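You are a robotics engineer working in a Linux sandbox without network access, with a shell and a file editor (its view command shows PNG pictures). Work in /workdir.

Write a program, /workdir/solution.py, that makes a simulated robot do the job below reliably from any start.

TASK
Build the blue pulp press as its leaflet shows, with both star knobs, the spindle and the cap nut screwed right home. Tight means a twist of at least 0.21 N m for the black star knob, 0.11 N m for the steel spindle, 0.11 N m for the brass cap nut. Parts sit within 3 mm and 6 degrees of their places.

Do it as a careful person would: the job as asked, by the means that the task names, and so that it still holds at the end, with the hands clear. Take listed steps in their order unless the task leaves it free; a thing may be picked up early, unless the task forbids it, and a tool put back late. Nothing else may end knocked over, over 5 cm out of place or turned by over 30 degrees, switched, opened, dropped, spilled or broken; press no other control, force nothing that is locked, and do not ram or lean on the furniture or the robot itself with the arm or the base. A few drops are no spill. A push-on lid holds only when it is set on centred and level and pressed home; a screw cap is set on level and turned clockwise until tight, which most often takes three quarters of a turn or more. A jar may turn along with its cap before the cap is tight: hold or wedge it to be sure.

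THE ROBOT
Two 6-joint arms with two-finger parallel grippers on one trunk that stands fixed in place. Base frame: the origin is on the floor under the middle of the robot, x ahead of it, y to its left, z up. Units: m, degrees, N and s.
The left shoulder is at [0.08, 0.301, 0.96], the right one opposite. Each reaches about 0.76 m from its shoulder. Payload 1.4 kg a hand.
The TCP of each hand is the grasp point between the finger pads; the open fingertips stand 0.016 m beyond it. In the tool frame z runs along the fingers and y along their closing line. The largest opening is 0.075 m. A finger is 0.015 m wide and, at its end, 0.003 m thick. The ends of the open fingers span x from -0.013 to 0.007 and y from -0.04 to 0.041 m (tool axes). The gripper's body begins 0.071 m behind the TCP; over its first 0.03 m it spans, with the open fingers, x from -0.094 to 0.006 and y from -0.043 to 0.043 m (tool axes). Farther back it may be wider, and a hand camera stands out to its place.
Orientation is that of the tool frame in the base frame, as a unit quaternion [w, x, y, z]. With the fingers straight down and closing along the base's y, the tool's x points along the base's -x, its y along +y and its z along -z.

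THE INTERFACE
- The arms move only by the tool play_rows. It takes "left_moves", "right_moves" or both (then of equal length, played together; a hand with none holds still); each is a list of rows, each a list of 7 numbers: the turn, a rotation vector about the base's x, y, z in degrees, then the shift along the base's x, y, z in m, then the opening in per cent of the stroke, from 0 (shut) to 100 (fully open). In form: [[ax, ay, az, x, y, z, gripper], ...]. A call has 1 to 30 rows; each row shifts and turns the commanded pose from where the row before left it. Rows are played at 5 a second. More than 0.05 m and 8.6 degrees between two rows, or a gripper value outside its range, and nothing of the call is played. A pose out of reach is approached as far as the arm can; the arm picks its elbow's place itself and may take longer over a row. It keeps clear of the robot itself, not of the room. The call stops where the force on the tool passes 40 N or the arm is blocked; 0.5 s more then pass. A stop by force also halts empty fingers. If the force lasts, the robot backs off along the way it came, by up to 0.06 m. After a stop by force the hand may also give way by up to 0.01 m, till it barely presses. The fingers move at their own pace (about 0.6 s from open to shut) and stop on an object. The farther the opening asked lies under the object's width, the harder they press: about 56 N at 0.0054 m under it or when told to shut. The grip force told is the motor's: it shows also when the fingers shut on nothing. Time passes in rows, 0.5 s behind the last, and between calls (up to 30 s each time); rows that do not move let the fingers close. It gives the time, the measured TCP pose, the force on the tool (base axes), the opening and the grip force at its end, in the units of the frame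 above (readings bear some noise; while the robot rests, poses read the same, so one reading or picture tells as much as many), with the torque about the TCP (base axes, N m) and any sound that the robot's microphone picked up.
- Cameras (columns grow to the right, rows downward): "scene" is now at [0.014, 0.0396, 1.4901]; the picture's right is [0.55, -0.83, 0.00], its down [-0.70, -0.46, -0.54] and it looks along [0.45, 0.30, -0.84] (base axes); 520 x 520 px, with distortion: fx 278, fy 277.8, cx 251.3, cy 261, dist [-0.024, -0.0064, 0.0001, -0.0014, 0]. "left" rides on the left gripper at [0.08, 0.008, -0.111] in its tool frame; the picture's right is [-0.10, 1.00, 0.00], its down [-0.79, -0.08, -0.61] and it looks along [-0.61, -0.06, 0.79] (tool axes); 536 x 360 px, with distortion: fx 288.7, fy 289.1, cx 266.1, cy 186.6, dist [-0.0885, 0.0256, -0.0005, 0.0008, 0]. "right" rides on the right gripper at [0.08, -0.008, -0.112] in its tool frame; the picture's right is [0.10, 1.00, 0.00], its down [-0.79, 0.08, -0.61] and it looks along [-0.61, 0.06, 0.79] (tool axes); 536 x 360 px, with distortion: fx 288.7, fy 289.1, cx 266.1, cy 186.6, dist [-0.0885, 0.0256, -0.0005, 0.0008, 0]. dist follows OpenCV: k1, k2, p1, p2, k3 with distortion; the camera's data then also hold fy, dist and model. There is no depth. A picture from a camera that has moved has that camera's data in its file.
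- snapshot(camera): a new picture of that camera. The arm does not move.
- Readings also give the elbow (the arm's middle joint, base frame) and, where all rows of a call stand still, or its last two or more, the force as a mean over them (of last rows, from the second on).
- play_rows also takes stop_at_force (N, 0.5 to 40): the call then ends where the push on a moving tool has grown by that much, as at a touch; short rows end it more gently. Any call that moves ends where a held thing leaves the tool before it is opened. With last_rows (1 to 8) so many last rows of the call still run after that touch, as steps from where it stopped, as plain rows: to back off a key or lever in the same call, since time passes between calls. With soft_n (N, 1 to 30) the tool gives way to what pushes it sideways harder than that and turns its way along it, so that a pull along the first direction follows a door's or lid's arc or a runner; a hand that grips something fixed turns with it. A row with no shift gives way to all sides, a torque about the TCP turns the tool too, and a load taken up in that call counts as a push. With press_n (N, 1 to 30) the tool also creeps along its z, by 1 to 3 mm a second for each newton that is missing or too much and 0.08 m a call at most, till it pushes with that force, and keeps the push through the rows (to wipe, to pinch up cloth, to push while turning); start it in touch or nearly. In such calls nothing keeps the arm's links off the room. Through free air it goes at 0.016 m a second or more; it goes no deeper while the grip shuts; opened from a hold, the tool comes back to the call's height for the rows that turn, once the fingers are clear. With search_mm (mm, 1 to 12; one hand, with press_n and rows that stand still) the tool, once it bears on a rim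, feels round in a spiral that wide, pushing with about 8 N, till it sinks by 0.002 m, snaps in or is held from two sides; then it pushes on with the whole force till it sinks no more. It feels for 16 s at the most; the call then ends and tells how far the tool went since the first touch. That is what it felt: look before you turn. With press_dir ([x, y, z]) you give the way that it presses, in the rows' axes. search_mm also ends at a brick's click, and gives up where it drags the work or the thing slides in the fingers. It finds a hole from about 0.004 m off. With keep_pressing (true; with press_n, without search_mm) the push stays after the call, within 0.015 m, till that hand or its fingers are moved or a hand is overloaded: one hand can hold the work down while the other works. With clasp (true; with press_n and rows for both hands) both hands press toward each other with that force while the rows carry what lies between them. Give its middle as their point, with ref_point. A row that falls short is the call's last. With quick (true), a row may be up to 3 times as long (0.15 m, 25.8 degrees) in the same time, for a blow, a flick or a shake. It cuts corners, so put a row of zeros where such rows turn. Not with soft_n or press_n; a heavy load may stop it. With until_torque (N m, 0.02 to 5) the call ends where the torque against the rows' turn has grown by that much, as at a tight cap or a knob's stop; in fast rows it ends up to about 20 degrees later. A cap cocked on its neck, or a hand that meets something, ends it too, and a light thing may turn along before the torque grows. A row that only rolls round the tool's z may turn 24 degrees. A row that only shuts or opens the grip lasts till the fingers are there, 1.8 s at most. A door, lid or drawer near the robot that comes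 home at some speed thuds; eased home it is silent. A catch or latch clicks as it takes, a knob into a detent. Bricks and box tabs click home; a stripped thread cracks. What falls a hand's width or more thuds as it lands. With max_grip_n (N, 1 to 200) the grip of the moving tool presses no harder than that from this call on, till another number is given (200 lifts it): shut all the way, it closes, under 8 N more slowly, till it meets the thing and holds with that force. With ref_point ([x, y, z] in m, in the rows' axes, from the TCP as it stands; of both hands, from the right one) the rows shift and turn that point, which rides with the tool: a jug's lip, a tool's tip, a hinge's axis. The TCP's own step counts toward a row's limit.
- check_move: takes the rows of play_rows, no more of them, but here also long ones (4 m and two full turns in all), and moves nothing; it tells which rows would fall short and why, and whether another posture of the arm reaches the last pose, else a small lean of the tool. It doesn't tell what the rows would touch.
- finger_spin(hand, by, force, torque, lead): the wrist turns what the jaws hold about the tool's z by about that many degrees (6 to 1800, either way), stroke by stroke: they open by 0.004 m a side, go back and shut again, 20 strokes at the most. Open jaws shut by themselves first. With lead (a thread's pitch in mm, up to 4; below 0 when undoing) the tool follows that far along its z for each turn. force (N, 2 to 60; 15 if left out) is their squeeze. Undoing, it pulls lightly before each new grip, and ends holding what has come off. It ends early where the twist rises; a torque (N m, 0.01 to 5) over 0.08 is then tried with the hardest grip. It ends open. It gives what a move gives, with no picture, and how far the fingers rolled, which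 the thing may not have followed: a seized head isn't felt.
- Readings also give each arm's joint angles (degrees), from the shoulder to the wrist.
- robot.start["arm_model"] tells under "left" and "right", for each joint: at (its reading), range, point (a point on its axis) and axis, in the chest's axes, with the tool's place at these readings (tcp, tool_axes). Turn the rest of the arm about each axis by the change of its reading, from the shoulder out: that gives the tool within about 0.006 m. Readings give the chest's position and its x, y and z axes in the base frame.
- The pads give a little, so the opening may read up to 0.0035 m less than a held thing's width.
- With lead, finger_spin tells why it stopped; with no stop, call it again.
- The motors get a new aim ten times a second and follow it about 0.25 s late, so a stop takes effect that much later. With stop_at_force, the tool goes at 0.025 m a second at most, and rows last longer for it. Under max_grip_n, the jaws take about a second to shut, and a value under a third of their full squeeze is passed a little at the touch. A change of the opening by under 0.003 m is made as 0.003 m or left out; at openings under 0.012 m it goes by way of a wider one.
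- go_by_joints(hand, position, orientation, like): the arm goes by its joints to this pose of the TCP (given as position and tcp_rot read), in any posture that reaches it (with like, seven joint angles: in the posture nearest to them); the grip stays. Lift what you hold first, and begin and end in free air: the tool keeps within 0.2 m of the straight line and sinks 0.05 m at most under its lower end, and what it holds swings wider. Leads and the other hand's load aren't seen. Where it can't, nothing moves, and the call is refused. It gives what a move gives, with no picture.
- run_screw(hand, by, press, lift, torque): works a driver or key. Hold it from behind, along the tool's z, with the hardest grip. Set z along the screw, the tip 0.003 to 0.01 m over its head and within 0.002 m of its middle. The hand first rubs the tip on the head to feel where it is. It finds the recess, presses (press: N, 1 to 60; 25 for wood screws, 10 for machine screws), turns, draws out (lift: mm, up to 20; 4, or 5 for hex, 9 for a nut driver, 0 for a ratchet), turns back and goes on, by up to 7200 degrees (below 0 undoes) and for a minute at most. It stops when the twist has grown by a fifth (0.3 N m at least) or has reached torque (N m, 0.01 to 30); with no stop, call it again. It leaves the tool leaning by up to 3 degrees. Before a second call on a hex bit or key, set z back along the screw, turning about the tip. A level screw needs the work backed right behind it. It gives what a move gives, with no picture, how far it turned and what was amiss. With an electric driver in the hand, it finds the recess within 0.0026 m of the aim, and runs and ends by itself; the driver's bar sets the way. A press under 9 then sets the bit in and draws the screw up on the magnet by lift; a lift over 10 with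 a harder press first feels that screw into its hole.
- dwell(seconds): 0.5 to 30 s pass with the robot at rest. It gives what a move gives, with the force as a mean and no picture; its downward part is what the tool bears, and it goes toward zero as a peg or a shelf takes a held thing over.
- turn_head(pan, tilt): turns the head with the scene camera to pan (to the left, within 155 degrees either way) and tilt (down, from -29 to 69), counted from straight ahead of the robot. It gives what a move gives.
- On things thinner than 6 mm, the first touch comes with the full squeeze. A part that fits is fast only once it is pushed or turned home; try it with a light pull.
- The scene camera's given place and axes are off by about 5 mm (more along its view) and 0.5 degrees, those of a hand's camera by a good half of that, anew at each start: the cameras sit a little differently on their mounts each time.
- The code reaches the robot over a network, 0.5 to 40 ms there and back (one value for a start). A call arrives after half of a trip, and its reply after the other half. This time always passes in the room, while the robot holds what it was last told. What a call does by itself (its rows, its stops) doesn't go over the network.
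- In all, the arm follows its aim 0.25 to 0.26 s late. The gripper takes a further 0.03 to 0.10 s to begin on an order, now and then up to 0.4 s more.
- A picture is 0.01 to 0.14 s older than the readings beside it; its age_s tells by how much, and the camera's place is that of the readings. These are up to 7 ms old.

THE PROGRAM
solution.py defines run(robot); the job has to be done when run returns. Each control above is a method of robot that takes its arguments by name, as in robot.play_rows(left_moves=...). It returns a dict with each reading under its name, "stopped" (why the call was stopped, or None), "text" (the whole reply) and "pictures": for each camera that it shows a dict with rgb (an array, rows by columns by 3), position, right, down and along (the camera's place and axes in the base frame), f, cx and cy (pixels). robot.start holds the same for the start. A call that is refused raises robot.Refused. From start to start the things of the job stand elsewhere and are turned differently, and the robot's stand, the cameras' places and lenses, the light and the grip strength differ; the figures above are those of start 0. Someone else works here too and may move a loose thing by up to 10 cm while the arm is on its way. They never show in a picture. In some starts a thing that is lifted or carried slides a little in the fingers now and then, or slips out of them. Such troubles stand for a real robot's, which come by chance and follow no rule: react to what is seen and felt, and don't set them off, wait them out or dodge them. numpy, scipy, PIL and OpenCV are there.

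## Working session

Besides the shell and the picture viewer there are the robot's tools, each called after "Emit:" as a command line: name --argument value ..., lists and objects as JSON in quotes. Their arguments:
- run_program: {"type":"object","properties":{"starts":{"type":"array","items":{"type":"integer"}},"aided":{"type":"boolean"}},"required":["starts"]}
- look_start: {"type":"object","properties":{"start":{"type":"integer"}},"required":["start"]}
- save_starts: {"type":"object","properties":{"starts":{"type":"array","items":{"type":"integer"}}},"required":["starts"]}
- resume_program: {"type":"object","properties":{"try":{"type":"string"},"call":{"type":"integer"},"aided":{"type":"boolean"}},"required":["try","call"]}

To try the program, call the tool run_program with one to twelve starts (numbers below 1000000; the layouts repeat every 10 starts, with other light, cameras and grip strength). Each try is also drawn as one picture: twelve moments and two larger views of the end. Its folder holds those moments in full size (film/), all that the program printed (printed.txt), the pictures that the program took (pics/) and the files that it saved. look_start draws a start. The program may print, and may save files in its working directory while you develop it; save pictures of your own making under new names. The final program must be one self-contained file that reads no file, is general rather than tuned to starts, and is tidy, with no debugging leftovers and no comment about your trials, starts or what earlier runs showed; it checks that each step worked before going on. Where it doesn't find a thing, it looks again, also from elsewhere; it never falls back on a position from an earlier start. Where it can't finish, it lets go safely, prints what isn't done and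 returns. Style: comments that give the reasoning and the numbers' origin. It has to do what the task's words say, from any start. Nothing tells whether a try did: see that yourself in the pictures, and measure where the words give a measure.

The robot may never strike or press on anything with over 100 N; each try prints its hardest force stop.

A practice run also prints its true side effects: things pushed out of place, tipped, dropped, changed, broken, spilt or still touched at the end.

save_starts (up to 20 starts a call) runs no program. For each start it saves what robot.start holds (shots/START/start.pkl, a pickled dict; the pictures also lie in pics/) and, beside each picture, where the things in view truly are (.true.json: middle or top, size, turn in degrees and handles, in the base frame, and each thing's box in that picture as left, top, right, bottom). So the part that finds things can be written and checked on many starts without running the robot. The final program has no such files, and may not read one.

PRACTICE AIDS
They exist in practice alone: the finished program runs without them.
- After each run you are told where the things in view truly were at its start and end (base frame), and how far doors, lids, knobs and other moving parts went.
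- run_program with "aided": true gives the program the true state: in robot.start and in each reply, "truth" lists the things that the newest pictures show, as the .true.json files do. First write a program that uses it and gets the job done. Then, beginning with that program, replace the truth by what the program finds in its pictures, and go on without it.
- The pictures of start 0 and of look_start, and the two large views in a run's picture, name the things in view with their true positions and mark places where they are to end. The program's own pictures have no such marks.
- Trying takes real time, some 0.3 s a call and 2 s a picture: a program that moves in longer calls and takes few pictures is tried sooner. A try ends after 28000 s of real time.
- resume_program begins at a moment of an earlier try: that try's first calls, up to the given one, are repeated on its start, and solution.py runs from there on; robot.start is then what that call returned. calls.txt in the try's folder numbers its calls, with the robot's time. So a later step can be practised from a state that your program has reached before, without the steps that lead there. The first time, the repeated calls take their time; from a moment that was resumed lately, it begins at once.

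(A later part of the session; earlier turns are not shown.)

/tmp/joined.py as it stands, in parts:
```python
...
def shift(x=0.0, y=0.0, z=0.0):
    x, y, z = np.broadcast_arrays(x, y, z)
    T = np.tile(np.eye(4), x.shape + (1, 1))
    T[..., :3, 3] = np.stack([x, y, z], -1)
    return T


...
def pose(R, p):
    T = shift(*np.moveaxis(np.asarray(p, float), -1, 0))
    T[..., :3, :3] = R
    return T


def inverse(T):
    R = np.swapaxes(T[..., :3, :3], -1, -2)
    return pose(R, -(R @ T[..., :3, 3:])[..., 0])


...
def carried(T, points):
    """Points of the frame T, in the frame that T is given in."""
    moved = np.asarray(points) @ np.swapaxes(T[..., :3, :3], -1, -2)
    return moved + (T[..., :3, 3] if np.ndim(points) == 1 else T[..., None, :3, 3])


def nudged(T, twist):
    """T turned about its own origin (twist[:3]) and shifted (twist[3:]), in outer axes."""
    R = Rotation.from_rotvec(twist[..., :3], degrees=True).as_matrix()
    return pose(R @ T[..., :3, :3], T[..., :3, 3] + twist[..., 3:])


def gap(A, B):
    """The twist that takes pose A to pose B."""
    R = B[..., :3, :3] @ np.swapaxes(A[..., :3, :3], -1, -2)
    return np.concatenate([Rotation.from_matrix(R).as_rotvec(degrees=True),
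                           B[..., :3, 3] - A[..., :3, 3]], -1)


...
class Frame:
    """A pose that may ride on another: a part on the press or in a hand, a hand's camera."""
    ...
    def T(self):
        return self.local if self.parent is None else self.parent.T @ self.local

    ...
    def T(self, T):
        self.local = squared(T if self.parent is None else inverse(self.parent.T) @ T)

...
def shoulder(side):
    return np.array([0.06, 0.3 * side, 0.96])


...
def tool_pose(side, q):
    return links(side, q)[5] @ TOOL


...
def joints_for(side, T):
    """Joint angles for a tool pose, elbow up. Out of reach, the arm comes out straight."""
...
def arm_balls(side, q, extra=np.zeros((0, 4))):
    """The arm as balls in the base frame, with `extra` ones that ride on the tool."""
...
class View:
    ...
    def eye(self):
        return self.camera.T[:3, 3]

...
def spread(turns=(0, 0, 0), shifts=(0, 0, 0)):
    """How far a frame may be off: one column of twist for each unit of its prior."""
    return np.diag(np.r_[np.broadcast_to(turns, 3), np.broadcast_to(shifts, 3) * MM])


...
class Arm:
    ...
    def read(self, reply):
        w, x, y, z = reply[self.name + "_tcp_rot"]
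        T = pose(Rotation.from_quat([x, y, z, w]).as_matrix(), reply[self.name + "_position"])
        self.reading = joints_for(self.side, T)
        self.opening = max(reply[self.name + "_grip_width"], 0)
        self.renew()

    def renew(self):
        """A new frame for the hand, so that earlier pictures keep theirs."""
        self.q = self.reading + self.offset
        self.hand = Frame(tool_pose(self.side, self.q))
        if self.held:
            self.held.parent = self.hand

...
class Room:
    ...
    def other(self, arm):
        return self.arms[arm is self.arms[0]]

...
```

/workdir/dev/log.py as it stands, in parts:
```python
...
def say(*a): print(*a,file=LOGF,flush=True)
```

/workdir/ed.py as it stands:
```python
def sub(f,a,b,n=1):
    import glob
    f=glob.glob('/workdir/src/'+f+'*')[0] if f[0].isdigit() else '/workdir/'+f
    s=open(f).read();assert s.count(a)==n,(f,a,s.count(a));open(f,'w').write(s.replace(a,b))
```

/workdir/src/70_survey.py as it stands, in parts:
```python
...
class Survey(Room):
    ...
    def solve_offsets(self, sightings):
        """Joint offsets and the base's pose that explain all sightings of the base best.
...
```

```bash
cd /workdir; cat src/45*.py src/50*.py
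```

```text
# ------------------------------------------------------------ finding things on the table

# Ranges of brightness, warmth (log red over blue) and greenness, with the table as white.
MATERIALS = {
    "blue": ((0.15, 0.6), (-1.1, -0.4), (-0.05, 0.22)),
    "wood": ((0.4, 1.05), (0.35, 0.95), (-0.02, 0.14)),
    "brass": ((0.3, 1.3), (0.45, 2.5), (0.14, 0.8)),
    "red": ((0.15, 0.55), (0.6, 1.7), (-0.8, -0.22)),
    "black": ((-1, 0.35), (-0.25, 0.25), (-0.12, 0.18)),
    "steel": ((0.25, 0.9), (-0.2, 0.25), (-0.05, 0.14)),
    "white": ((0.55, 1.5), (-0.12, 0.12), (-0.06, 0.06)),
    "plain": ((0.4, 2), (-0.22, 0.3), (-0.1, 0.1)),
}
MADE_OF = dict(base="blue", yoke="blue", holder="wood", ram="wood", nut="brass", wheel="red",
               knob="black", cup="white", disc="white", dish="steel", basket="steel",
               pillar="steel", spindle="steel")


def tints(view, centre):
    """A picture's brightness, warmth and greenness against the table round `centre`."""
    x, y = grid(*[np.linspace(-0.3, 0.3, 40)] * 2)
    P = centre + np.c_[x, y, 0 * x]
    smooth = cv2.GaussianBlur(view.rgb.astype(np.float32), (0, 0), 0.8)
    uv = view.project(P[view.shows(P, [])])
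    seen = sampled(smooth, uv[None])[0] if len(uv) > 50 else smooth.reshape(-1, 3)
    seen = seen[np.argsort(seen.sum(1))]
    rgb = smooth / np.median(seen[int(0.55 * len(seen)):int(0.9 * len(seen))], 0)
    r, g, b = np.log(rgb + 0.02).transpose(2, 0, 1)
    return np.dstack([rgb.mean(2), r - b, g - (r + b) / 2])


def likeness(tint, material):
    """1 inside a material's ranges, fading to 0 just outside."""
    low, high = np.array(MATERIALS[material], np.float32).T
    return np.clip(1 - (np.maximum(low - tint, tint - high) / [0.08, 0.1, 0.04]).max(-1), 0, 1)


def innards(shape):
    """Points well inside a shape: from any side they show its colour."""
    low, high = shape.skin.min(0), shape.skin.max(0)
    P = np.random.default_rng(0).uniform(low, high, (4000, 3))
    depth = -shape.distance(P)
    return P[depth > min(0.5 * depth.max(), 3 * MM)][:40]


class Chart:
    """Pictures laid on level planes over the table and averaged. An edge or a colour stays
    sharp only on the plane at its own height, so a shape can be slid over all of them."""

    CELL = 2 * MM

    def __init__(self, views, origin, size):
        self.views, self.origin = views, origin
        self.cells = (np.array(size) / (4 * self.CELL)).astype(int) * 4
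        self.tints = [tints(v, origin[:3, 3]) for v in views]
        self.open = [self.unblocked(v) for v in views]
        self.layers = {}

    def place(self, i, j, z=0.0):
        """The pose of cell (i, j), which counts along the origin's x and y."""
        middle = (self.cells - 1) / 2
        return self.origin @ shift((i - middle[0]) * self.CELL, (j - middle[1]) * self.CELL, z)

    def unblocked(self, view):
        """Where in a picture the robot is not in its own way."""
        u, v = grid(*[np.arange(2, n, 4.0) for n in view.size])
        lens = np.c_[np.diag(view.focal), view.middle]
        xy = cv2.undistortPoints(np.c_[u, v][:, None], np.r_[lens, [[0, 0, 1]]], view.lens)[:, 0]
        rays = unit(np.c_[xy, np.ones(len(xy))]) @ view.camera.T[:3, :3].T
        far = (view.eye[2] - self.origin[2, 3]) / np.maximum(-rays[:, 2:], 0.2)
        clear = in_sight(view.eye + rays * far, view.eye, view.hands, view.balls)
        clear = cv2.erode(np.float32(clear.reshape(len(set(u)), -1).T), np.ones((3, 3)),
                          borderValue=0)
        return cv2.resize(clear, tuple(view.size))

    def laid(self, z):
        """For each picture, its pixels on the plane at height z and how much they count."""
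        i, j = np.meshgrid(*[np.arange(1.5, n, 4) for n in self.cells], indexing="ij")
        P = self.place(i, j, z)[..., :3, 3]
        for view, clear in zip(self.views, self.open):
            uv = view.project(P).astype(np.float32)
            sight = view.eye - P
            detail = view.focal[0] * MM * np.sqrt(np.abs(sight[..., 2]) / norm(sight) ** 3)
            weight = cv2.erode(np.float32(sampled(clear, uv) * np.minimum(detail, 0.8)),
                               np.ones((3, 3)))
            yield [cv2.resize(a, tuple(self.cells[::-1])) for a in (uv, weight)]

    def layer(self, z, material=None):
        """At z mm: the share of pictures that show a material, or else their edges, as
        complex numbers whose angle is twice that of the edge's normal."""
        if (z, material) not in self.layers:
            total, weights = 0, 0.05
            for view, tint, (uv, weight) in zip(self.views, self.tints, self.laid(z * MM)):
                if material:
                    value = likeness(sampled(tint, uv), material)
                else:
                    gy, gx = slopes(sampled(view.rgb, uv))
                    xx, yy, xy = (cv2.GaussianBlur((a * b).sum(2), (0, 0), 0.7)
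                                  for a, b in ((gx, gx), (gy, gy), (gx, gy)))
                    value = (xx - yy + 2j * xy) / (xx + yy + (2 * FAINT_EDGE) ** 2)
                total, weights = total + value * weight, weights + weight
            self.layers[z, material] = total / weights
        return self.layers[z, material]

    def slide(self, cells, P, factors, step, material=None):
        """For each cell, the mean of the layers at points P from it, times their factors."""
        total = 0
        for p, factor in zip(P, factors):
            layer = self.layer(step * int(round(p[2] / MM / step)), material)
            i, j = (cells + np.rint(p[:2] / self.CELL).astype(int)).T
            total = total + layer[i.clip(0, self.cells[0] - 1), j.clip(0, self.cells[1] - 1)] * factor
        return np.real(total) / len(P)

    def candidates(self, name, rest, yaws, count):
        """The likeliest poses of a part that rests as in `rest`, turned by one of the yaws."""
        shape, material = SHAPES[name], MADE_OF[name]
        above = carried(inverse(rest), carried(rest, shape.centre) + [0, 0, 1])
        P, tangent = shape.edges(above)
        keep = ~shape.hides(P, above) & (np.abs(tangent @ rest[2, :3]) < 0.4)
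        every = 1 + keep.sum() // 100
        P, tangent, inner = P[keep][::every], tangent[keep][::every], innards(shape)
        # Only cells with the right colour near them are worth trying.
        colour = self.layer(12 * int(round(carried(rest, inner)[:, 2].mean() / MM / 12)), material)
        span = np.ones((1 + 2 * int(min(shape.radius, 0.04) / self.CELL),) * 2)
        cells = np.argwhere(cv2.dilate(np.float32(colour > 0.4), span))
        merit = np.zeros((len(yaws), len(cells)))
        for k, T in enumerate(turn("z", np.array(yaws, float)) @ rest):
            hue = self.slide(cells, carried(T, inner[:12]), np.ones(12), 12, material)
            fair = hue > 0.25
            factors = -np.exp(-2j * np.radians(bearing(tangent @ T[:3, :3].T)))
            merit[k, fair] = self.slide(cells[fair], carried(T, P), factors, 4) * (0.5 + hue[fair])
        best, found = merit.max(0, initial=0), []
        while len(found) < count and best.max(initial=0) > 0.05:
            k = best.argmax()
            found.append(self.place(*cells[k]) @ turn("z", yaws[merit[:, k].argmax()]) @ rest)
            best[norm(cells - cells[k]) * self.CELL < 15 * MM] = 0
        return found

    def colour_share(self, thing, things):
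        """How much of a thing has its material's colour, where it is in sight."""
        P, shares = carried(thing.T, innards(thing.shape)), [[0]]
        for view, tint in zip(self.views, self.tints):
            uv = view.project(P[view.shows(P, things)])
            if len(uv):
                shares.append(likeness(sampled(tint, uv[None])[0], MADE_OF[thing.name]))
        return np.concatenate(shares).mean()


# ----------------------------------------------------------------------- moving an arm

class Mishap(Exception):
    """A step went wrong in a way that a fresh attempt may put right."""


class Arm:
    """One arm, driven joint by joint.

    The robot follows rows of tool poses, but its errors belong to the joints: each reads a
    fixed angle wrong (`offset`) and trails its aim by its friction. So all motion is planned
    in true joint angles, and the aim leads each moving joint by the lag that it will have.
    """

    def __init__(self, robot, name):
        self.robot, self.name, self.side = robot, name, SIDES[name]
        self.offset, self.held = np.zeros(6), None
        self.learnt = np.zeros((2, 6))      # lag beyond the usual, going down and going up
        self.way = np.ones(6)
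        self.read(robot.start)
        self.aim, self.asked = self.reading, WIDEST
        self.mount = inverse(self.hand.T) @ camera_pose(robot.start["pictures"][name])

    def read(self, reply):
        w, x, y, z = reply[self.name + "_tcp_rot"]
        T = pose(Rotation.from_quat([x, y, z, w]).as_matrix(), reply[self.name + "_position"])
        self.reading = joints_for(self.side, T)
        self.opening = max(reply[self.name + "_grip_width"], 0)
        self.renew()

    def renew(self):
        """A new frame for the hand, so that earlier pictures keep theirs."""
        self.q = self.reading + self.offset
        self.hand = Frame(tool_pose(self.side, self.q))
        if self.held:
            self.held.parent = self.hand

    def joints(self, T):
        return joints_for(self.side, T)

    def leeway(self, q):
        return leeway(q - self.offset)

    def lead(self, q, way):
        """Degrees by which the aim must lead joints that move `way` (1 or -1 each).
        The shoulder's friction grows with its load, that is with the reach."""
        reach = norm((tool_pose(self.side, q)[:3, 3] - shoulder(self.side))[:2])
        friction = np.array([0.45, 0.3 + 3.2 * reach, 1.25, 0.9, 0.9, 0.9])
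        return way * friction + np.where(way > 0, self.learnt[1], self.learnt[0])

    def play(self, aims, rest=0, **options):
        """Sends aims (joint angles as read) as rows, split to stay within a row's limits."""
        grip, rows = 100 * self.asked / WIDEST, []
        poses = tool_pose(self.side, np.array([self.aim, *aims]))
        for step in gap(poses[:-1], poses[1:]) if len(aims) else ():
            n = 1 + int(max(norm(step[:3]) / 8.5, norm(step[3:]) / 0.049))
            rows += [[*(step / n), grip]] * n
        rows += [[0] * 6 + [grip]] * rest
        calls = -(-len(rows) // 30)
        for i in range(calls):
            part = rows[i * len(rows) // calls:(i + 1) * len(rows) // calls]
            reply = self.robot.play_rows(**{self.name + "_moves": part}, **options)
            self.read(reply)
            if reply["stopped"]:
                self.aim = self.reading
                raise Mishap(f"the {self.name} arm stopped: {reply['stopped']}")
        if len(aims):
            self.aim = aims[-1]

    def aims_along(self, path, push=np.zeros(6)):
        """The aims for a path of true angles. A joint with under 0.06 degrees to go is left
        alone, as friction holds it best. `push` is the twist and force to bear on the work."""
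        aims, aim, reached = [], self.aim, self.q
        for q in path:
            moves = np.abs(q - reached) > 0.06
            self.way = np.where(moves, np.sign(q - reached), self.way)
            effort = jacobian(self.side, q).T @ np.r_[push[:3], np.degrees(push[3:])] / STIFFNESS
            aim = np.where(moves, q - self.offset + self.lead(q, self.way) + effort, aim)
            reached = np.where(moves, q, reached)
            aims.append(aim)
        return aims

    def paced(self, corners, pace):
        """Rows through the corners that start and end gently. At a pace of 1 the fastest
        row takes the hand 35 mm or turns a joint 7 degrees."""
        Q = np.array([self.q, *corners])
        steps = np.diff(Q, axis=0)
        travel = [norm(jacobian(self.side, q + d / 2)[3:] @ d) for q, d in zip(Q, steps)]
        cost = np.maximum(np.array(travel) / 0.035, np.abs(steps).max(1) / 7) + 1e-6
        run = np.r_[0, np.cumsum(cost)]
        t = np.linspace(0, 1, 3 + int(1.5 * run[-1] / pace))[1:]
        return np.stack([np.interp(run[-1] * t * t * (3 - 2 * t), run, q) for q in Q.T], 1)

    def move(self, corners, pace=1.0, free=True, rest=3, **options):
        """Moves through joint angles. In free air, what is left over teaches the lags."""
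        path = self.paced(corners, pace)
        lately = path[-1] - (path[-5] if len(path) > 4 else self.q)
        self.play(self.aims_along(path), rest, **options)
        if free:
            self.learn(path[-1], lately * self.way > 0.4, 0.6)

    def learn(self, goal, joints, gain):
        miss = np.clip(goal - self.q, -1.5, 1.5) * joints
        self.learnt[(self.way > 0).astype(int), np.arange(6)] += gain * miss

    def line(self, goal):
        """Joint angles along a straight line from here to a tool pose."""
        twist = gap(self.hand.T, goal)
        n = 2 + int(max(norm(twist[3:]) / 0.01, norm(twist[:3]) / 4))
        return self.joints(nudged(self.hand.T, np.outer(np.linspace(0, 1, n)[1:], twist)))

    def grip(self, opening, force=200):
        self.asked = min(opening, WIDEST)
        self.play([], 2, max_grip_n=force)

    def riders(self, opening=None):
        """Balls for the fingers and for what they hold, in the tool's frame."""
        balls = finger_balls(self.opening if opening is None else opening)
        if self.held:
            skin = carried(self.held.local, self.held.shape.skin)
            balls = np.r_[balls, np.c_[skin, np.zeros(len(skin))]]
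        return balls


def camera_pose(picture):
    axes = np.array([picture["right"], picture["down"], picture["along"]]).T
    return squared(pose(axes, picture["position"]))
```

```bash
cd /workdir; cat src/60*.py src/70*.py dev/*.py off.py build.py ed.py; cat c5.py
```

```text
# ------------------------------------------------------------ finding a way through the room

ROOMY = 0.025       # clearance on the way: at speed the hand strays by a good centimetre
PARKED = np.array([0, -35, 100, 80, 90, 0.0])   # folded over the shoulder, out of all views


class Room:
    """What stands where, and how the arms get about between it."""

    def __init__(self, robot):
        self.robot = robot
        self.arms = [Arm(robot, name) for name in SIDES]
        self.head = Frame(camera_pose(robot.start["pictures"]["scene"]))
        self.things, self.clutter = [], None
        self.table = 0.74           # a usual table; the first pictures measure it
        self.surveyed = False
        self.dice = np.random.default_rng(0)

    def other(self, arm):
        return self.arms[arm is self.arms[0]]

    def look(self, arm=None):
        """A picture from an arm's hand, or else from the head."""
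        name = arm.name if arm else "scene"
        picture = self.robot.snapshot(camera=name)["pictures"][name]
        return View(picture, Frame(arm.mount, arm.hand) if arm else self.head,
                    *self.in_the_way(arm))

    def in_the_way(self, looking):
        hands, balls = [TRUNK], [np.zeros((0, 4))]
        for arm in self.arms:
            hands.append(Thing("hand", hand_shape(arm.opening), np.eye(4), arm.hand))
            if arm is not looking:
                centres, radii = arm_balls(arm.side, arm.q)
                balls.append(np.c_[centres, radii + 3 * MM])
        return hands, np.concatenate(balls)

    def clearance(self, arm, Q, riders, ignore=(), alone=False):
        """The room round the arm at each of the joint angles Q, up to ROOMY."""
        centres, radii = arm_balls(arm.side, Q, riders)
        P, r = centres.reshape(-1, 3), np.tile(radii, len(Q))
        # Till the table has been surveyed, anything up to the rods' height may stand on it.
        # After that its height is known better than any thing's place, hence the 4 mm.
        floor = self.table + (-4 * MM if self.surveyed else ROD_TOP * MM)
        room = np.minimum(P[:, 2] - floor - r, ROOMY)
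        for thing in self.things + [TRUNK]:
            if thing is not arm.held and thing not in ignore:
                T, shape = thing.T, thing.shape
                near = norm(P - carried(T, shape.centre)) < shape.radius + r + room
                if near.any():
                    room[near] = np.minimum(
                        room[near], shape.distance(carried(inverse(T), P[near])) - r[near])
        if self.clutter:
            low = P[:, 2] - r < self.clutter.maxes[2] + ROOMY
            room[low] = np.minimum(room[low], self.clutter.query(
                P[low], distance_upper_bound=0.08)[0] - r[low] - 5 * MM)
        if not alone:
            # 20 mm more for the other arm, or the robot would take avoiding action itself.
            other = self.other(arm)
            C, R = arm_balls(other.side, other.q, finger_balls(other.opening)[::3])
            near = (np.abs(P - P.clip(C.min(0), C.max(0))).max(1) < r + 0.09)
            room[near] = np.minimum(room[near], (cdist(P[near], C) - R).min(1) - r[near] - 0.02)
        return room.reshape(len(Q), -1).min(1)

    def route(self, arm, goal):
        """Corners of a clear path to the joint angles `goal`, or None. Detours are drawn at
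        random, upwards and towards the shoulder only: no picture vouches for the far side."""
        riders, ends = arm.riders(), np.array([arm.q, goal])
        tips = tool_pose(arm.side, ends)[:, :3, 3]
        tight = self.clearance(arm, ends, riders)

        def clear(Q):
            # Near an end in a tight spot, the room has only to grow with the distance.
            away = cdist(tool_pose(arm.side, Q)[:, :3, 3], tips)
            need = np.minimum((tight - 2 * MM + 0.25 * away).min(1), ROOMY - MM)
            return self.clearance(arm, Q, riders) >= need

        def passable(a, b):
            n = 3 + int(np.abs(b - a) @ [0.5, 0.5, 0.4, 0.25, 0.2, 0.15] / 0.7)
            Q = np.linspace(a, b, n)
            return clear(Q[2::5]).all() and clear(Q).all()

        if passable(*ends):
            return [goal]
        n = 400
        T = tool_pose(arm.side, ends[0] + self.dice.uniform(-0.6, 1.6, (n, 1)).clip(0, 1)
                      * (ends[1] - ends[0]))
        swing = turn("z", bearing(T[:, :3, 3] - shoulder(arm.side)))[:, :3, :3]
        step = self.dice.uniform([-1, -0.4, -0.1], [0.1, 0.4, 1], (n, 3))
        step *= self.dice.uniform(0.03, 0.25, (n, 1))
        T[:, :3, 3] += (swing @ step[..., None])[..., 0]
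        Q = arm.joints(T)
        Q = Q[arm.leeway(Q) > 4]
        Q = np.r_[ends, Q[clear(Q)][:120], [PARKED + [q[0], 0, 0, 0, 0, 0] for q in ends]]
        length = cdist(*[Q * [1, 1, 0.8, 0.5, 0.4, 0.3]] * 2) + 3
        checked = set()
        for _ in range(600):
            before = dijkstra(length, indices=0, return_predecessors=True)[1]
            if before[1] < 0:
                break
            nodes = [1]
            while nodes[0] != 0:
                nodes.insert(0, before[nodes[0]])
            for a, b in zip(nodes, nodes[1:]):
                if (a, b) not in checked and not passable(Q[a], Q[b]):
                    length[a, b] = length[b, a] = np.inf
                    break
                checked.add((a, b))
            else:
                return list(Q[nodes[1:]])
        return None

    def travel(self, arm, goal):
        corners = self.route(arm, goal)
        if corners is None and self.park(self.other(arm)):
            corners = self.route(arm, goal)
        if corners is None:
            raise Mishap(f"no clear way for the {arm.name} arm")
        for corner in corners:
            arm.move([corner], 0.7 if arm.held else 1, rest=3 * (corner is corners[-1]))

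    def park(self, arm):
        """Folds an arm away; tells whether it moved."""
        corners = np.abs(arm.q - PARKED).max() > 5 and self.route(arm, PARKED)
        for corner in corners or ():
            arm.move([corner], rest=0, free=False)
        return bool(corners)

    def vantages(self, arm, target, near, far, n=12000):
        """Random clear joint angles from which the hand's camera faces a point, with the
        cameras' poses. The point lies above the fingertips in the picture, or between them."""
        draw = lambda low, high: self.dice.uniform(low, high, n)
        heading = bearing(target - shoulder(arm.side)) + draw(-80, 80)
        T = (turn("z", heading) @ turn("y", -draw(-20, 65)) @ turn("x", draw(-15, 15)) @ DOWN)
        up = draw(-0.1, 0.45)
        ray = unit(np.c_[draw(-1, 1) * np.where(up > 0.25, 0.35, 0.08), -up, np.ones(n)])
        T[:, :3, 3] = target - (T @ arm.mount @ shift(*(ray.T * draw(near, far))))[:, :3, 3]
        Q = arm.joints(T)
        Q = Q[(arm.leeway(Q) > 6) & (Q[:, 1] > PARKED[1] - 10)][:400]
        Q = Q[self.clearance(arm, Q, arm.riders()) >= ROOMY - MM] if len(Q) else Q
        return Q, tool_pose(arm.side, Q) @ arm.mount

    def share_in_view(self, arm, cameras, P):
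        """For each pose of a hand's camera, the share of the points that it would show past
        its own fingers. The picture spans 40 degrees to each side and 30 upwards."""
        C = carried(inverse(cameras), P).reshape(-1, 3)
        shown = (np.abs(C[:, :2]) < C[:, 2:] * [0.85, 0.58]).all(1)
        shown[shown] = ~hand_shape(arm.opening).hides(carried(arm.mount, C[shown]), arm.mount[:3, 3])
        return shown.reshape(len(cameras), -1).mean(1)


# ------------------------------------------------------ getting to know robot and table

class Survey(Room):
    """Finds the base, measures the robot's own errors against it, then finds the parts."""

    def find_base(self):
        pan, tilt = self.robot.start["head pan, tilt"]
        for more in (0, 25, -25):
            if more:
                self.robot.turn_head(pan=pan + more, tilt=tilt)
            view = self.look()
            chart = Chart([view], shift(0.48, 0, self.table), (0.8, 1.4))
            for T in chart.candidates("base", np.eye(4), range(-180, 180, 5), 3):
                base = Thing("base", SHAPES["base"], T)
                found = fit([view], [base], [base], {base: spread((0, 0, 3), (5, 5, 10))},
                            (4, 3, 3, 2, 2))[0]
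                if found[base] > 0.5 and chart.colour_share(base, []) > 0.6:
                    self.base, self.things, self.table = base, [base], T[2, 3]
                    self.guess = base.T
                    return view
        raise Mishap("the base is nowhere to be seen")

    def fit_mount(self, arm, views):
        """The camera's true place on the hand, from where its pictures show the fingers."""
        camera, copies = Frame(arm.mount), [copy.copy(view) for view in views]
        for view in copies:
            view.camera, view.hands, view.balls = camera, [], view.balls[:0]
        fingers = Thing("fingers", finger_outlines(arm.side, arm.opening), np.eye(4))
        fit(copies, [fingers], [], {camera: spread(0.3, 4)}, (16, 16, 12, 12, 8, 8, 5, 5, 3, 2, 2))
        arm.mount = camera.T
        for view in views:
            seen_from = view.camera.T
            view.camera.local = arm.mount
            view.camera.parent.T = seen_from @ inverse(arm.mount)

    def sight_base(self, arm, visited):
        """Takes a picture of the whole base from a posture unlike those visited, and finds
        from it where the hand truly is. The readings may be 6 degrees off at first."""
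        centre = carried(self.base.T, [0, -0.02, 0.04])
        Q, cameras = self.vantages(arm, centre, 0.22, 0.55)
        distance = norm(cameras[:, :3, 3] - centre)
        merit = self.share_in_view(arm, cameras, carried(self.base.T, self.base.shape.skin[::9]))
        merit = merit ** 3 / distance ** 2
        if visited:
            merit *= cdist(Q * [2, 1, 1, 1, 1, 0.5], np.array(visited) * [2, 1, 1, 1, 1, 0.5]).min(1)
        self.travel(arm, Q[merit.argmax()])
        view, hand = self.look(arm), arm.hand
        right, down, along = view.camera.T[:3, :3].T
        eye, aim = view.eye - hand.T[:3, 3], centre - hand.T[:3, 3]
        for step, n in ((0.5, 12), (0.3, 3)):
            hunt([view], [self.base], self.things, hand, twist_grid(
                (turning(right, step, eye), n), (turning(down, step, eye), n),
                (turning(unit(aim - eye), 3 * step, eye), 2)))
        found, _, doubt = fit([view], [self.base], self.things, {hand: spread(2, 12)})
        return view, found[self.base], doubt[hand]

    def solve_offsets(self, sightings):
        """Joint offsets and the base's pose that explain all sightings of the base best.
        Play and flexing leave about 1 mm and 0.25 degrees that no offset explains."""
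        taken = [(arm, reading, inverse(self.base.T) @ view.camera.parent.T, np.linalg.inv(
            np.linalg.cholesky(doubt + spread(0.25, 1) ** 2))) for arm, reading, view, doubt in sightings]

        def base_at(x):
            return nudged(self.guess, spread((0, 0, 1), (10, 10, 8))[:, 2:] @ x[12:])

        def misfit(x):
            return np.concatenate([x] + [weight @ gap(base_at(x) @ seen, tool_pose(
                arm.side, reading + 1.2 * x[:12].reshape(2, 6)[self.arms.index(arm)]))
                for arm, reading, seen, weight in taken])

        x = least_squares(misfit, np.zeros(16), loss="soft_l1", f_scale=2).x
        self.base.T = base_at(x)
        self.table = self.base.T[2, 3]
        for (_, _, view, _), (_, _, seen, _) in zip(sightings, taken):
            view.camera.parent.T = self.base.T @ seen
        for arm, offset in zip(self.arms, 1.2 * x[:12].reshape(2, 6)):
            arm.offset = offset
            arm.renew()
        return misfit(x)

    def calibrate(self):
        """Six good sightings for each arm; returns their pictures."""
        sightings = []
        for arm in self.arms:
            visited, views = [], []
            while len(views) < 6:
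                if len(visited) == 12:
                    raise Mishap(f"the {arm.name} hand gets no clear picture of the base")
                view, found, doubt = self.sight_base(arm, visited)
                visited.append(arm.q)
                if found > 0.5:
                    views.append(view)
                    sightings.append((arm, arm.reading, view, doubt))
                    self.fit_mount(arm, views)
                    self.solve_offsets(sightings)
            self.park(arm)
        return [view for _, _, view, _ in sightings]

    def glance(self, point):
        """A picture of a place on the table, from as steeply above as the nearer arm gets."""
        arm = min(self.arms, key=lambda a: norm(shoulder(a.side) - point))
        Q, cameras = self.vantages(arm, point, 0.25, 0.5)
        x, y = grid(*[np.linspace(-0.12, 0.12, 7)] * 2)
        sight = cameras[:, :3, 3] - point
        merit = self.share_in_view(arm, cameras, point + np.c_[x, y, 0 * x]) ** 2
        self.travel(arm, Q[(merit * sight[:, 2] / norm(sight) ** 3).argmax()])
        return self.look(arm)
import pickle, time, traceback
np.set_printoptions(suppress=True,precision=2,linewidth=170)
class Tap:
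    def __init__(s,robot):
        s.r=robot;s.start=robot.start;s.Refused=robot.Refused;s.calls=[];s.truth={};s.last=robot.start;s.t0=time.time();s.note(robot.start)
    def note(s,r):
        T=r.get('truth') or []
        s.now=T
        for t in T: s.truth[(t['name'],tuple(np.round(t['centre'],3)))]=t
    def __getattr__(s,n):
        if n.startswith('__'): raise AttributeError(n)
        f=getattr(s.r,n)
        def g(**k):
            r=f(**k);s.note(r)
            if 't' in r and 'left_position' in r:s.last=r
            s.calls.append((n,k,{a:b for a,b in r.items() if a not in('pictures',)}));return r
        return g
    def __reduce__(s): return (dict,())
MOVES=[]
_move=Arm.move
def move(self,corners,pace=1.0,free=True,**k):
    q0=self.q.copy();_move(self,corners,pace,free,**k)
    MOVES.append(dict(arm=self.name,q0=q0,goal=np.array(corners[-1]),q=self.q.copy(),aim=self.aim.copy(),read=self.reading.copy(),way=self.way.copy(),free=free,held=self.held and self.held.name,rest=k.get('rest',3),pace=pace))
Arm.move=move
def _gs(s): return {k:v for k,v in s.__dict__.items() if k!='slope'}
def _ss(s,d): s.__dict__.update(d);s.slope=slopes(s.rgb)
View.__getstate__=_gs;View.__setstate__=_ss
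class Pk(pickle.Pickler):
    def persistent_id(s,o):
        if isinstance(o,Shape):
            for k,v in SHAPES.items():
                if v is o:return 'S'+k
        if o is TRUNK:return 'T'
        if isinstance(o,Tap):return 'R'
    def reducer_override(s,o):
        if isinstance(o,type) and o.__name__ in globals() and globals()[o.__name__] is o and o.__module__==Shape.__module__: return (eval,("__import__('builtins').SOL['%s']"%o.__name__,))
        return NotImplemented
import builtins;builtins.SOL=globals()
def dump(o,f):
    with open(f,'wb') as h: Pk(h).dump(o)
LOGF=open('dev.txt','w')
def say(*a): print(*a,file=LOGF,flush=True)
def run(robot):
    R=Tap(robot);s=Survey(R);t0=time.time()
    for a in s.arms:s.park(a)
    v0=s.find_base()
    o=s.sight_base
    def sb(arm,vis):
        r=o(arm,vis);say(arm.name,arm.q,round(r[1],2),'miss',MOVES[-1]['q']-MOVES[-1]['goal']);return r
    s.sight_base=sb
    o2=s.solve_offsets
    def so(x):
        r=o2(x);so.r=r;return r
    s.solve_offsets=so
    V=s.calibrate();del s.sight_base,s.solve_offsets
    say([a.offset for a in s.arms],s.base.T[:3,3]*1000,so.r[16:].reshape(-1,6).std(0))
    for x in(-0.25,0.27):
        for y in(-0.1,0.1): V.append(s.glance(carried(s.base.T,[x,y,0])))
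        for a in s.arms:s.park(a)
    say('time',time.time()-t0,time.process_time(),R.last['t'],len(R.calls))
    dump(dict(s=s,V=[v0]+V,truth=list(R.truth.values()),moves=MOVES),'log.pkl')
"""offline helpers: from off import *"""
import sys,types,pickle,json,glob,time,os
import build
_m=types.ModuleType('solution');sys.modules['solution']=_m
open('/tmp/joined.py','w').write(build.source())
exec(compile(build.source(),'/tmp/joined.py','exec'),_m.__dict__)
globals().update({k:v for k,v in _m.__dict__.items() if not k.startswith('__')})
from sheet import sheet,crop
np.set_printoptions(suppress=True,precision=2,linewidth=170)
class Still:
    def __init__(s,n): s.start=pickle.load(open(f'/workdir/shots/{n}/start.pkl','rb'))
    def snapshot(s,camera): return s.start
def true_things(T):
    out=[]
    for t in T:
        n=t['name'].split()[-1]
        if n not in SHAPES: continue
        c=np.array(t['centre']);Y=turn('z',t.get('yaw',0)+0.)
        if n=='spindle' and t.get('tilt',0)>30: P=shift(*c)@Y@turn('y',-t['tilt'])@at(z=-43)
        else:
            z=t['foot_top_z'][0] if 'foot_top_z' in t else c[2]-SHAPES[n].centre[2]
            P=shift(c[0],c[1],z)@Y@at(y={'base':29.5,'dish':14}.get(n,0))
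        out.append(Thing(n,SHAPES[n],P))
    return out
def shot_truth(n):
    th={}
    for c in ['scene','left','right']:
        for t in json.load(open(f'/workdir/shots/{n}/pics/000_{c}.true.json'))['things']: th[(t['name'],tuple(t['centre']))]=t
    return list(th.values())
def overlay(v,subjects,things,sc=2,gamma=0.75,box=None):
    im=cv2.resize((255*(v.rgb/255.)**gamma).astype(np.uint8),None,fx=sc,fy=sc,interpolation=cv2.INTER_CUBIC)
    for t in subjects:
        P,uv,n,sh=v.edges(t,things)
        if not len(P):continue
        d,w=v.match(uv,n,2)
        for p,ok in zip(uv,(abs(d)<1)&(w>0.1)):
            x,y=((p+.5)*sc-.5).round().astype(int);im[y:y+1+(sc>2),x:x+1+(sc>2)]=(0,255,0) if ok else (255,0,0)
    if box is not None:
        c=((v.project(box[0])+.5)*sc).astype(int);h=int(box[1]*sc);im=cv2.getRectSubPix(im,(2*h,2*h),(float(c[0]),float(c[1])))
    return im
import builtins;builtins.SOL=_m.__dict__
def _ss(s,d): s.__dict__.update(d);s.slope=slopes(s.rgb)
View.__setstate__=_ss
class Up(pickle.Unpickler):
    def persistent_load(s,k): return SHAPES[k[1:]] if k[0]=='S' else TRUNK if k=='T' else None
def load(f): return Up(open(f,'rb')).load()
"""build.py [dev file ...]: joins src/ (and dev files) into solution.py"""
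import glob,sys,os
def source(): return ''.join(open(f).read() for f in sorted(glob.glob('/workdir/src/*.py')))
if __name__=='__main__':
    s=source()+''.join('\n\n'+open(f).read() for f in sys.argv[1:])
    compile(s,'solution.py','exec');open('/workdir/solution.py','w').write(s);print(len(s.split('\n')),'lines')
def sub(f,a,b,n=1):
    import glob
    f=glob.glob('/workdir/src/'+f+'*')[0] if f[0].isdigit() else '/workdir/'+f
    s=open(f).read();assert s.count(a)==n,(f,a,s.count(a));open(f,'w').write(s.replace(a,b))
from off import *
from c3 import BASE
D=pickle.load(open('/tmp/D.pkl','rb'))
keys=sorted({d[:2] for d in D})
def feats(d):
    side=SIDES[d[1]];q=d[2];J=jacobian(side,q);T=tool_pose(side,q);R=T[:3,:3]*[1,side,1];F=links(side,q);Z=np.zeros((3,3));p=T[:3,3]
    cam=carried(d[3],[.08,0,-.111]);B=np.array([*BASE[d[0]][:2],.77])
    tr=lambda M:np.r_[0*np.atleast_2d(M.T).T,np.atleast_2d(M.T).T]
    ro=lambda A,c:np.array([turning(a,1,c-p) for a in A.T]).T
    return dict(off=J,comp=J*d[5],lash=J*np.tanh(d[5]/.1),way=J*d[6],mt=tr(R*1e-3),mr=ro(R*side,cam),xy=tr(np.eye(3)[:,:2]*1e-3),z=tr(np.array([0,0,1e-3])),tilt=ro(np.eye(3)[:,:2],shoulder(side)),
      links=tr(np.c_[F[1][:3,2],F[2][:3,2],F[3][:3,2]]*1e-3),scale=tr((cam-B)*.01),gain=J*(q-[0,20,80,50,90,0])/100,sin=np.c_[J*np.sin(np.radians(q)),J*np.cos(np.radians(q))],noise=J)
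FE=[feats(d) for d in D];w=np.array([5,5,5,1000,1000,1000]);b=np.concatenate([gap(tool_pose(SIDES[d[1]],d[2]),d[3])*w for d in D])
def kern(f,lev):
    A=np.concatenate([F[f]*w[:,None] for F in FE]);g=np.repeat([{'all':0,'start':d[0],'arm':keys.index(d[:2]),'view':i}[lev] for i,d in enumerate(D)],6)
    return (A@A.T)*(g[:,None]==g[None]),A
from scipy.optimize import minimize
terms=[(f,l) for f in FE[0] if f!='noise' for l in(('all','start','arm') if f in('xy','z','tilt','scale') else('all','arm'))]+[('noise','view'),('mt','view'),('mr','view')]
Ks=[kern(*t)[0] for t in terms]
from scipy.linalg import block_diag
K0=block_diag(*[d[4]*w*w[:,None] for d in D])
def nll(x):
    K=K0+sum(np.exp(2*a)*k for a,k in zip(x,Ks));Ki=np.linalg.inv(K);al=Ki@b;M=Ki-np.outer(al,al);nll.al=al
    return b@al/2+np.linalg.slogdet(K)[1]/2,np.array([np.exp(2*a)*(M*k).sum() for a,k in zip(x,Ks)])
r=minimize(nll,np.full(len(Ks),-1.5),jac=True,method='L-BFGS-B',bounds=[(-7,3)]*len(Ks),options=dict(maxiter=80));print(r.fun);nll(r.x)
for t,a in zip(terms,r.x):
    if a>-4.5:
        A=kern(*t)[1];print(t,'%.3f'%np.exp(a),np.exp(2*a)*A.T@nll.al if t[1]=='all' else np.ravel([np.exp(2*a)*(A*nll.al[:,None])[np.repeat([d[:2]==k for d in D],6)].sum(0) for k in keys]) if A.shape[1]==1 else '')
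```

```bash
cd /workdir
cat > /tmp/e.py <<'E'
from ed import sub
sub('50','''    The robot follows rows of tool poses, but its errors belong to the joints: each reads a
    fixed angle wrong (`offset`) and trails its aim by its friction. So all motion is planned
    in true joint angles, and the aim leads each moving joint by the lag that it will have.
    """
''','''    The robot follows rows of tool poses, but its errors belong to the joints: each reads a
    fixed angle wrong (`offset`) and trails its aim by its friction, and the whole arm sits a
    little askew on the trunk (`stand`). So all motion is planned in true joint angles, and
    the aim leads each moving joint by the lag that it will have.
    """

    PLAY = np.array([0.18, 0.06, 0, 0.03, 0.09, 0.07])  # each link trails its motor by this
''')
sub('50',"self.offset, self.held = np.zeros(6), None","self.offset, self.stand, self.held = np.zeros(6), np.eye(4), None")
sub('50','''        self.q = self.reading + self.offset
        self.hand = Frame(tool_pose(self.side, self.q))''','''        self.q = self.reading + self.offset - self.PLAY * self.way
        self.hand = Frame(self.pose(self.q))''')
sub('50','''    def joints(self, T):
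        return joints_for(self.side, T)
''','''    def pose(self, q):
        return self.stand @ tool_pose(self.side, q)

    def joints(self, T):
        return joints_for(self.side, inverse(self.stand) @ T)

    def balls(self, q, *riders):
        centres, radii = arm_balls(self.side, q, *riders)
        return carried(self.stand, centres), radii
''')
sub('50',"return way * friction + np.where","return way * (friction + self.PLAY) + np.where")
sub('60',"arm_balls(arm.side, arm.q)","arm.balls(arm.q)")
sub('60',"arm_balls(arm.side, Q, riders)","arm.balls(Q, riders)")
sub('60',"arm_balls(other.side, other.q, finger","other.balls(other.q, finger")
sub('60',"tool_pose(arm.side, ends)","arm.pose(ends)")
sub('60',"tool_pose(arm.side, Q)","arm.pose(Q)",2)
sub('60','''tool_pose(arm.side, ends[0] + self.dice.uniform(-0.6, 1.6, (n, 1)).clip(0, 1)
                      * (ends[1] - ends[0]))''','''arm.pose(ends[0] + self.dice.uniform(-0.6, 1.6, (n, 1)).clip(0, 1) * (ends[1] - ends[0]))''')
s=open('src/70_survey.py').read()
a=s.index('    def solve_offsets');b=s.index('    def calibrate')
s=s[:a]+'''    def solve_offsets(self, sightings):
        """The arms' errors and the base's pose that explain all sightings of the base best.
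        The sizes expected of them were measured against the level table; flexing leaves
        about 0.6 mm and 0.15 degrees that none of them explains."""
        taken = [(self.arms.index(arm), angles, inverse(self.base.T) @ view.camera.parent.T,
                  np.linalg.inv(np.linalg.cholesky(doubt + spread(0.15, 0.6) ** 2)))
                 for arm, angles, view, doubt in sightings]

        def errors(x):
            offsets = x[:12].reshape(2, 6) * [1.3, 0.8, 0.8, 1.8, 1.8, 1.8]
            askew = x[12:24].reshape(2, 6) @ spread((0.4, 0.4, 0), (6, 6, 2)) - [0, 1.1, 0, 0, 0, 0]
            seats = [shift(*shoulder(arm.side)) for arm in self.arms]
            stands = [nudged(T, twist) @ inverse(T) for T, twist in zip(seats, askew)]
            return offsets, stands, nudged(self.guess, spread((0, 0, 1), (10, 10, 8))[:, 2:] @ x[24:])

        def misfit(x):
            offsets, stands, base = errors(x)
            return np.concatenate([x] + [
                weight @ gap(base @ seen, stands[i] @ tool_pose(self.arms[i].side, angles + offsets[i]))
                for i, angles, seen, weight in taken])

        x = least_squares(misfit, np.zeros(28), loss="soft_l1", f_scale=2).x
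        offsets, stands, self.base.T = errors(x)
        self.table = self.base.T[2, 3]
        for (_, _, view, _), (_, _, seen, _) in zip(sightings, taken):
            view.camera.parent.T = self.base.T @ seen
        for arm, offset, stand in zip(self.arms, offsets, stands):
            arm.offset, arm.stand = offset, stand
            arm.renew()
        return misfit(x)

'''+s[b:]
s=s.replace("sightings.append((arm, arm.reading, view, doubt))","sightings.append((arm, arm.q - arm.offset, view, doubt))")
open('src/70_survey.py','w').write(s)
sub('dev/t_survey.py',"so.r[16:]","so.r[28:]")
sub('dev/t_survey.py',"say([a.offset for a in s.arms],","say([(a.offset,gap(shift(*shoulder(a.side)),a.stand@shift(*shoulder(a.side)))*[1,1,1,1e3,1e3,1e3]) for a in s.arms],")
E
cp /tmp/e.py e.py; python3 e.py && python3 build.py dev/log.py dev/t_survey.py; cat c3.py | head -20; cat sheet.py
```

```text
1325 lines
from off import *
BASE={0:(.389,.361,-45),1:(.481,-.12,-90),2:(.531,-.07,-90),3:(.481,-.07,-90),4:(.491,-.02,-90),5:(.481,-.02,-90),6:(.481,.13,-90),7:(.481,.03,-90),8:(.531,-.12,-90),9:(.46,.29,-45)}
def tau(side,q):
    F=links(side,q);T=F[5]@TOOL;g=np.array([0,0,-9.81])
    ms=[(1.4,carried(F[1],[0,0,.13]),1),(1.0,carried(F[2],[-.03,0,.12]),2),(0.45,carried(F[3],[-.03,0,.06]),3),(0.4,F[4][:3,3],4),(0.7,carried(T,[-.04,0,-.1]),5)]
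    return np.array([sum(np.degrees(jacobian(side,q,c)[3:,j])@(m*g) for m,c,l in ms if l>=j) for j in range(6)])
if __name__=='__main__':
    D=[]
    for n in (0,1,2,3,4,5,6,9):
        L=load(f'runs/010_start{n}/log.pkl');s=L['s'];th=true_things(L['truth'])
        tb=[t for t in th if t.name=='base']
        others=[t for t in th if t.name!='base' and t.name!='spindle']
        for i,v in enumerate(L['V'][1:]):
            hand=v.camera.parent
            m=min(L['moves'],key=lambda m:norm(gap(tool_pose(SIDES[m['arm']],m['read']+s.arms[m['arm']=='right'].offset),hand.T)*[1,1,1,300,300,300]))
            if tb:
                if i<12:hand.T=tb[0].T@inverse(s.base.T)@hand.T
                else: continue
                f,_,C=fit([v],th,th,{hand:spread(1,5)},(4,3,2,2))
                D.append((n,m['arm'],m['read'],hand.T.copy(),C[hand],tau(SIDES[m['arm']],m['read']),m['way']))
import pickle,sys
from util import *
from PIL import ImageDraw
def sheet(ims,labels=None,cols=4,out='pics/a.png'):
    w=max(i.shape[1] for i in ims);h=max(i.shape[0] for i in ims)
    W=Image.new('RGB',(w*cols,h*((len(ims)+cols-1)//cols)))
    for k,i in enumerate(ims):
        I=Image.fromarray(i)
        if labels: ImageDraw.Draw(I).text((3,3),labels[k],fill=(255,0,255))
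        W.paste(I,(w*(k%cols),h*(k//cols)))
    W.save(out)
def crop(im,c,half,scale,flip=True):
    hx,hy=(half,half) if np.isscalar(half) else half
    s=-scale if flip else scale
    M=np.array([[s,0,hx*scale-s*c[0]],[0,s,hy*scale-s*c[1]]],float)
    return cv2.warpAffine(im,M,(int(2*hx*scale),int(2*hy*scale)),flags=cv2.INTER_CUBIC)
```

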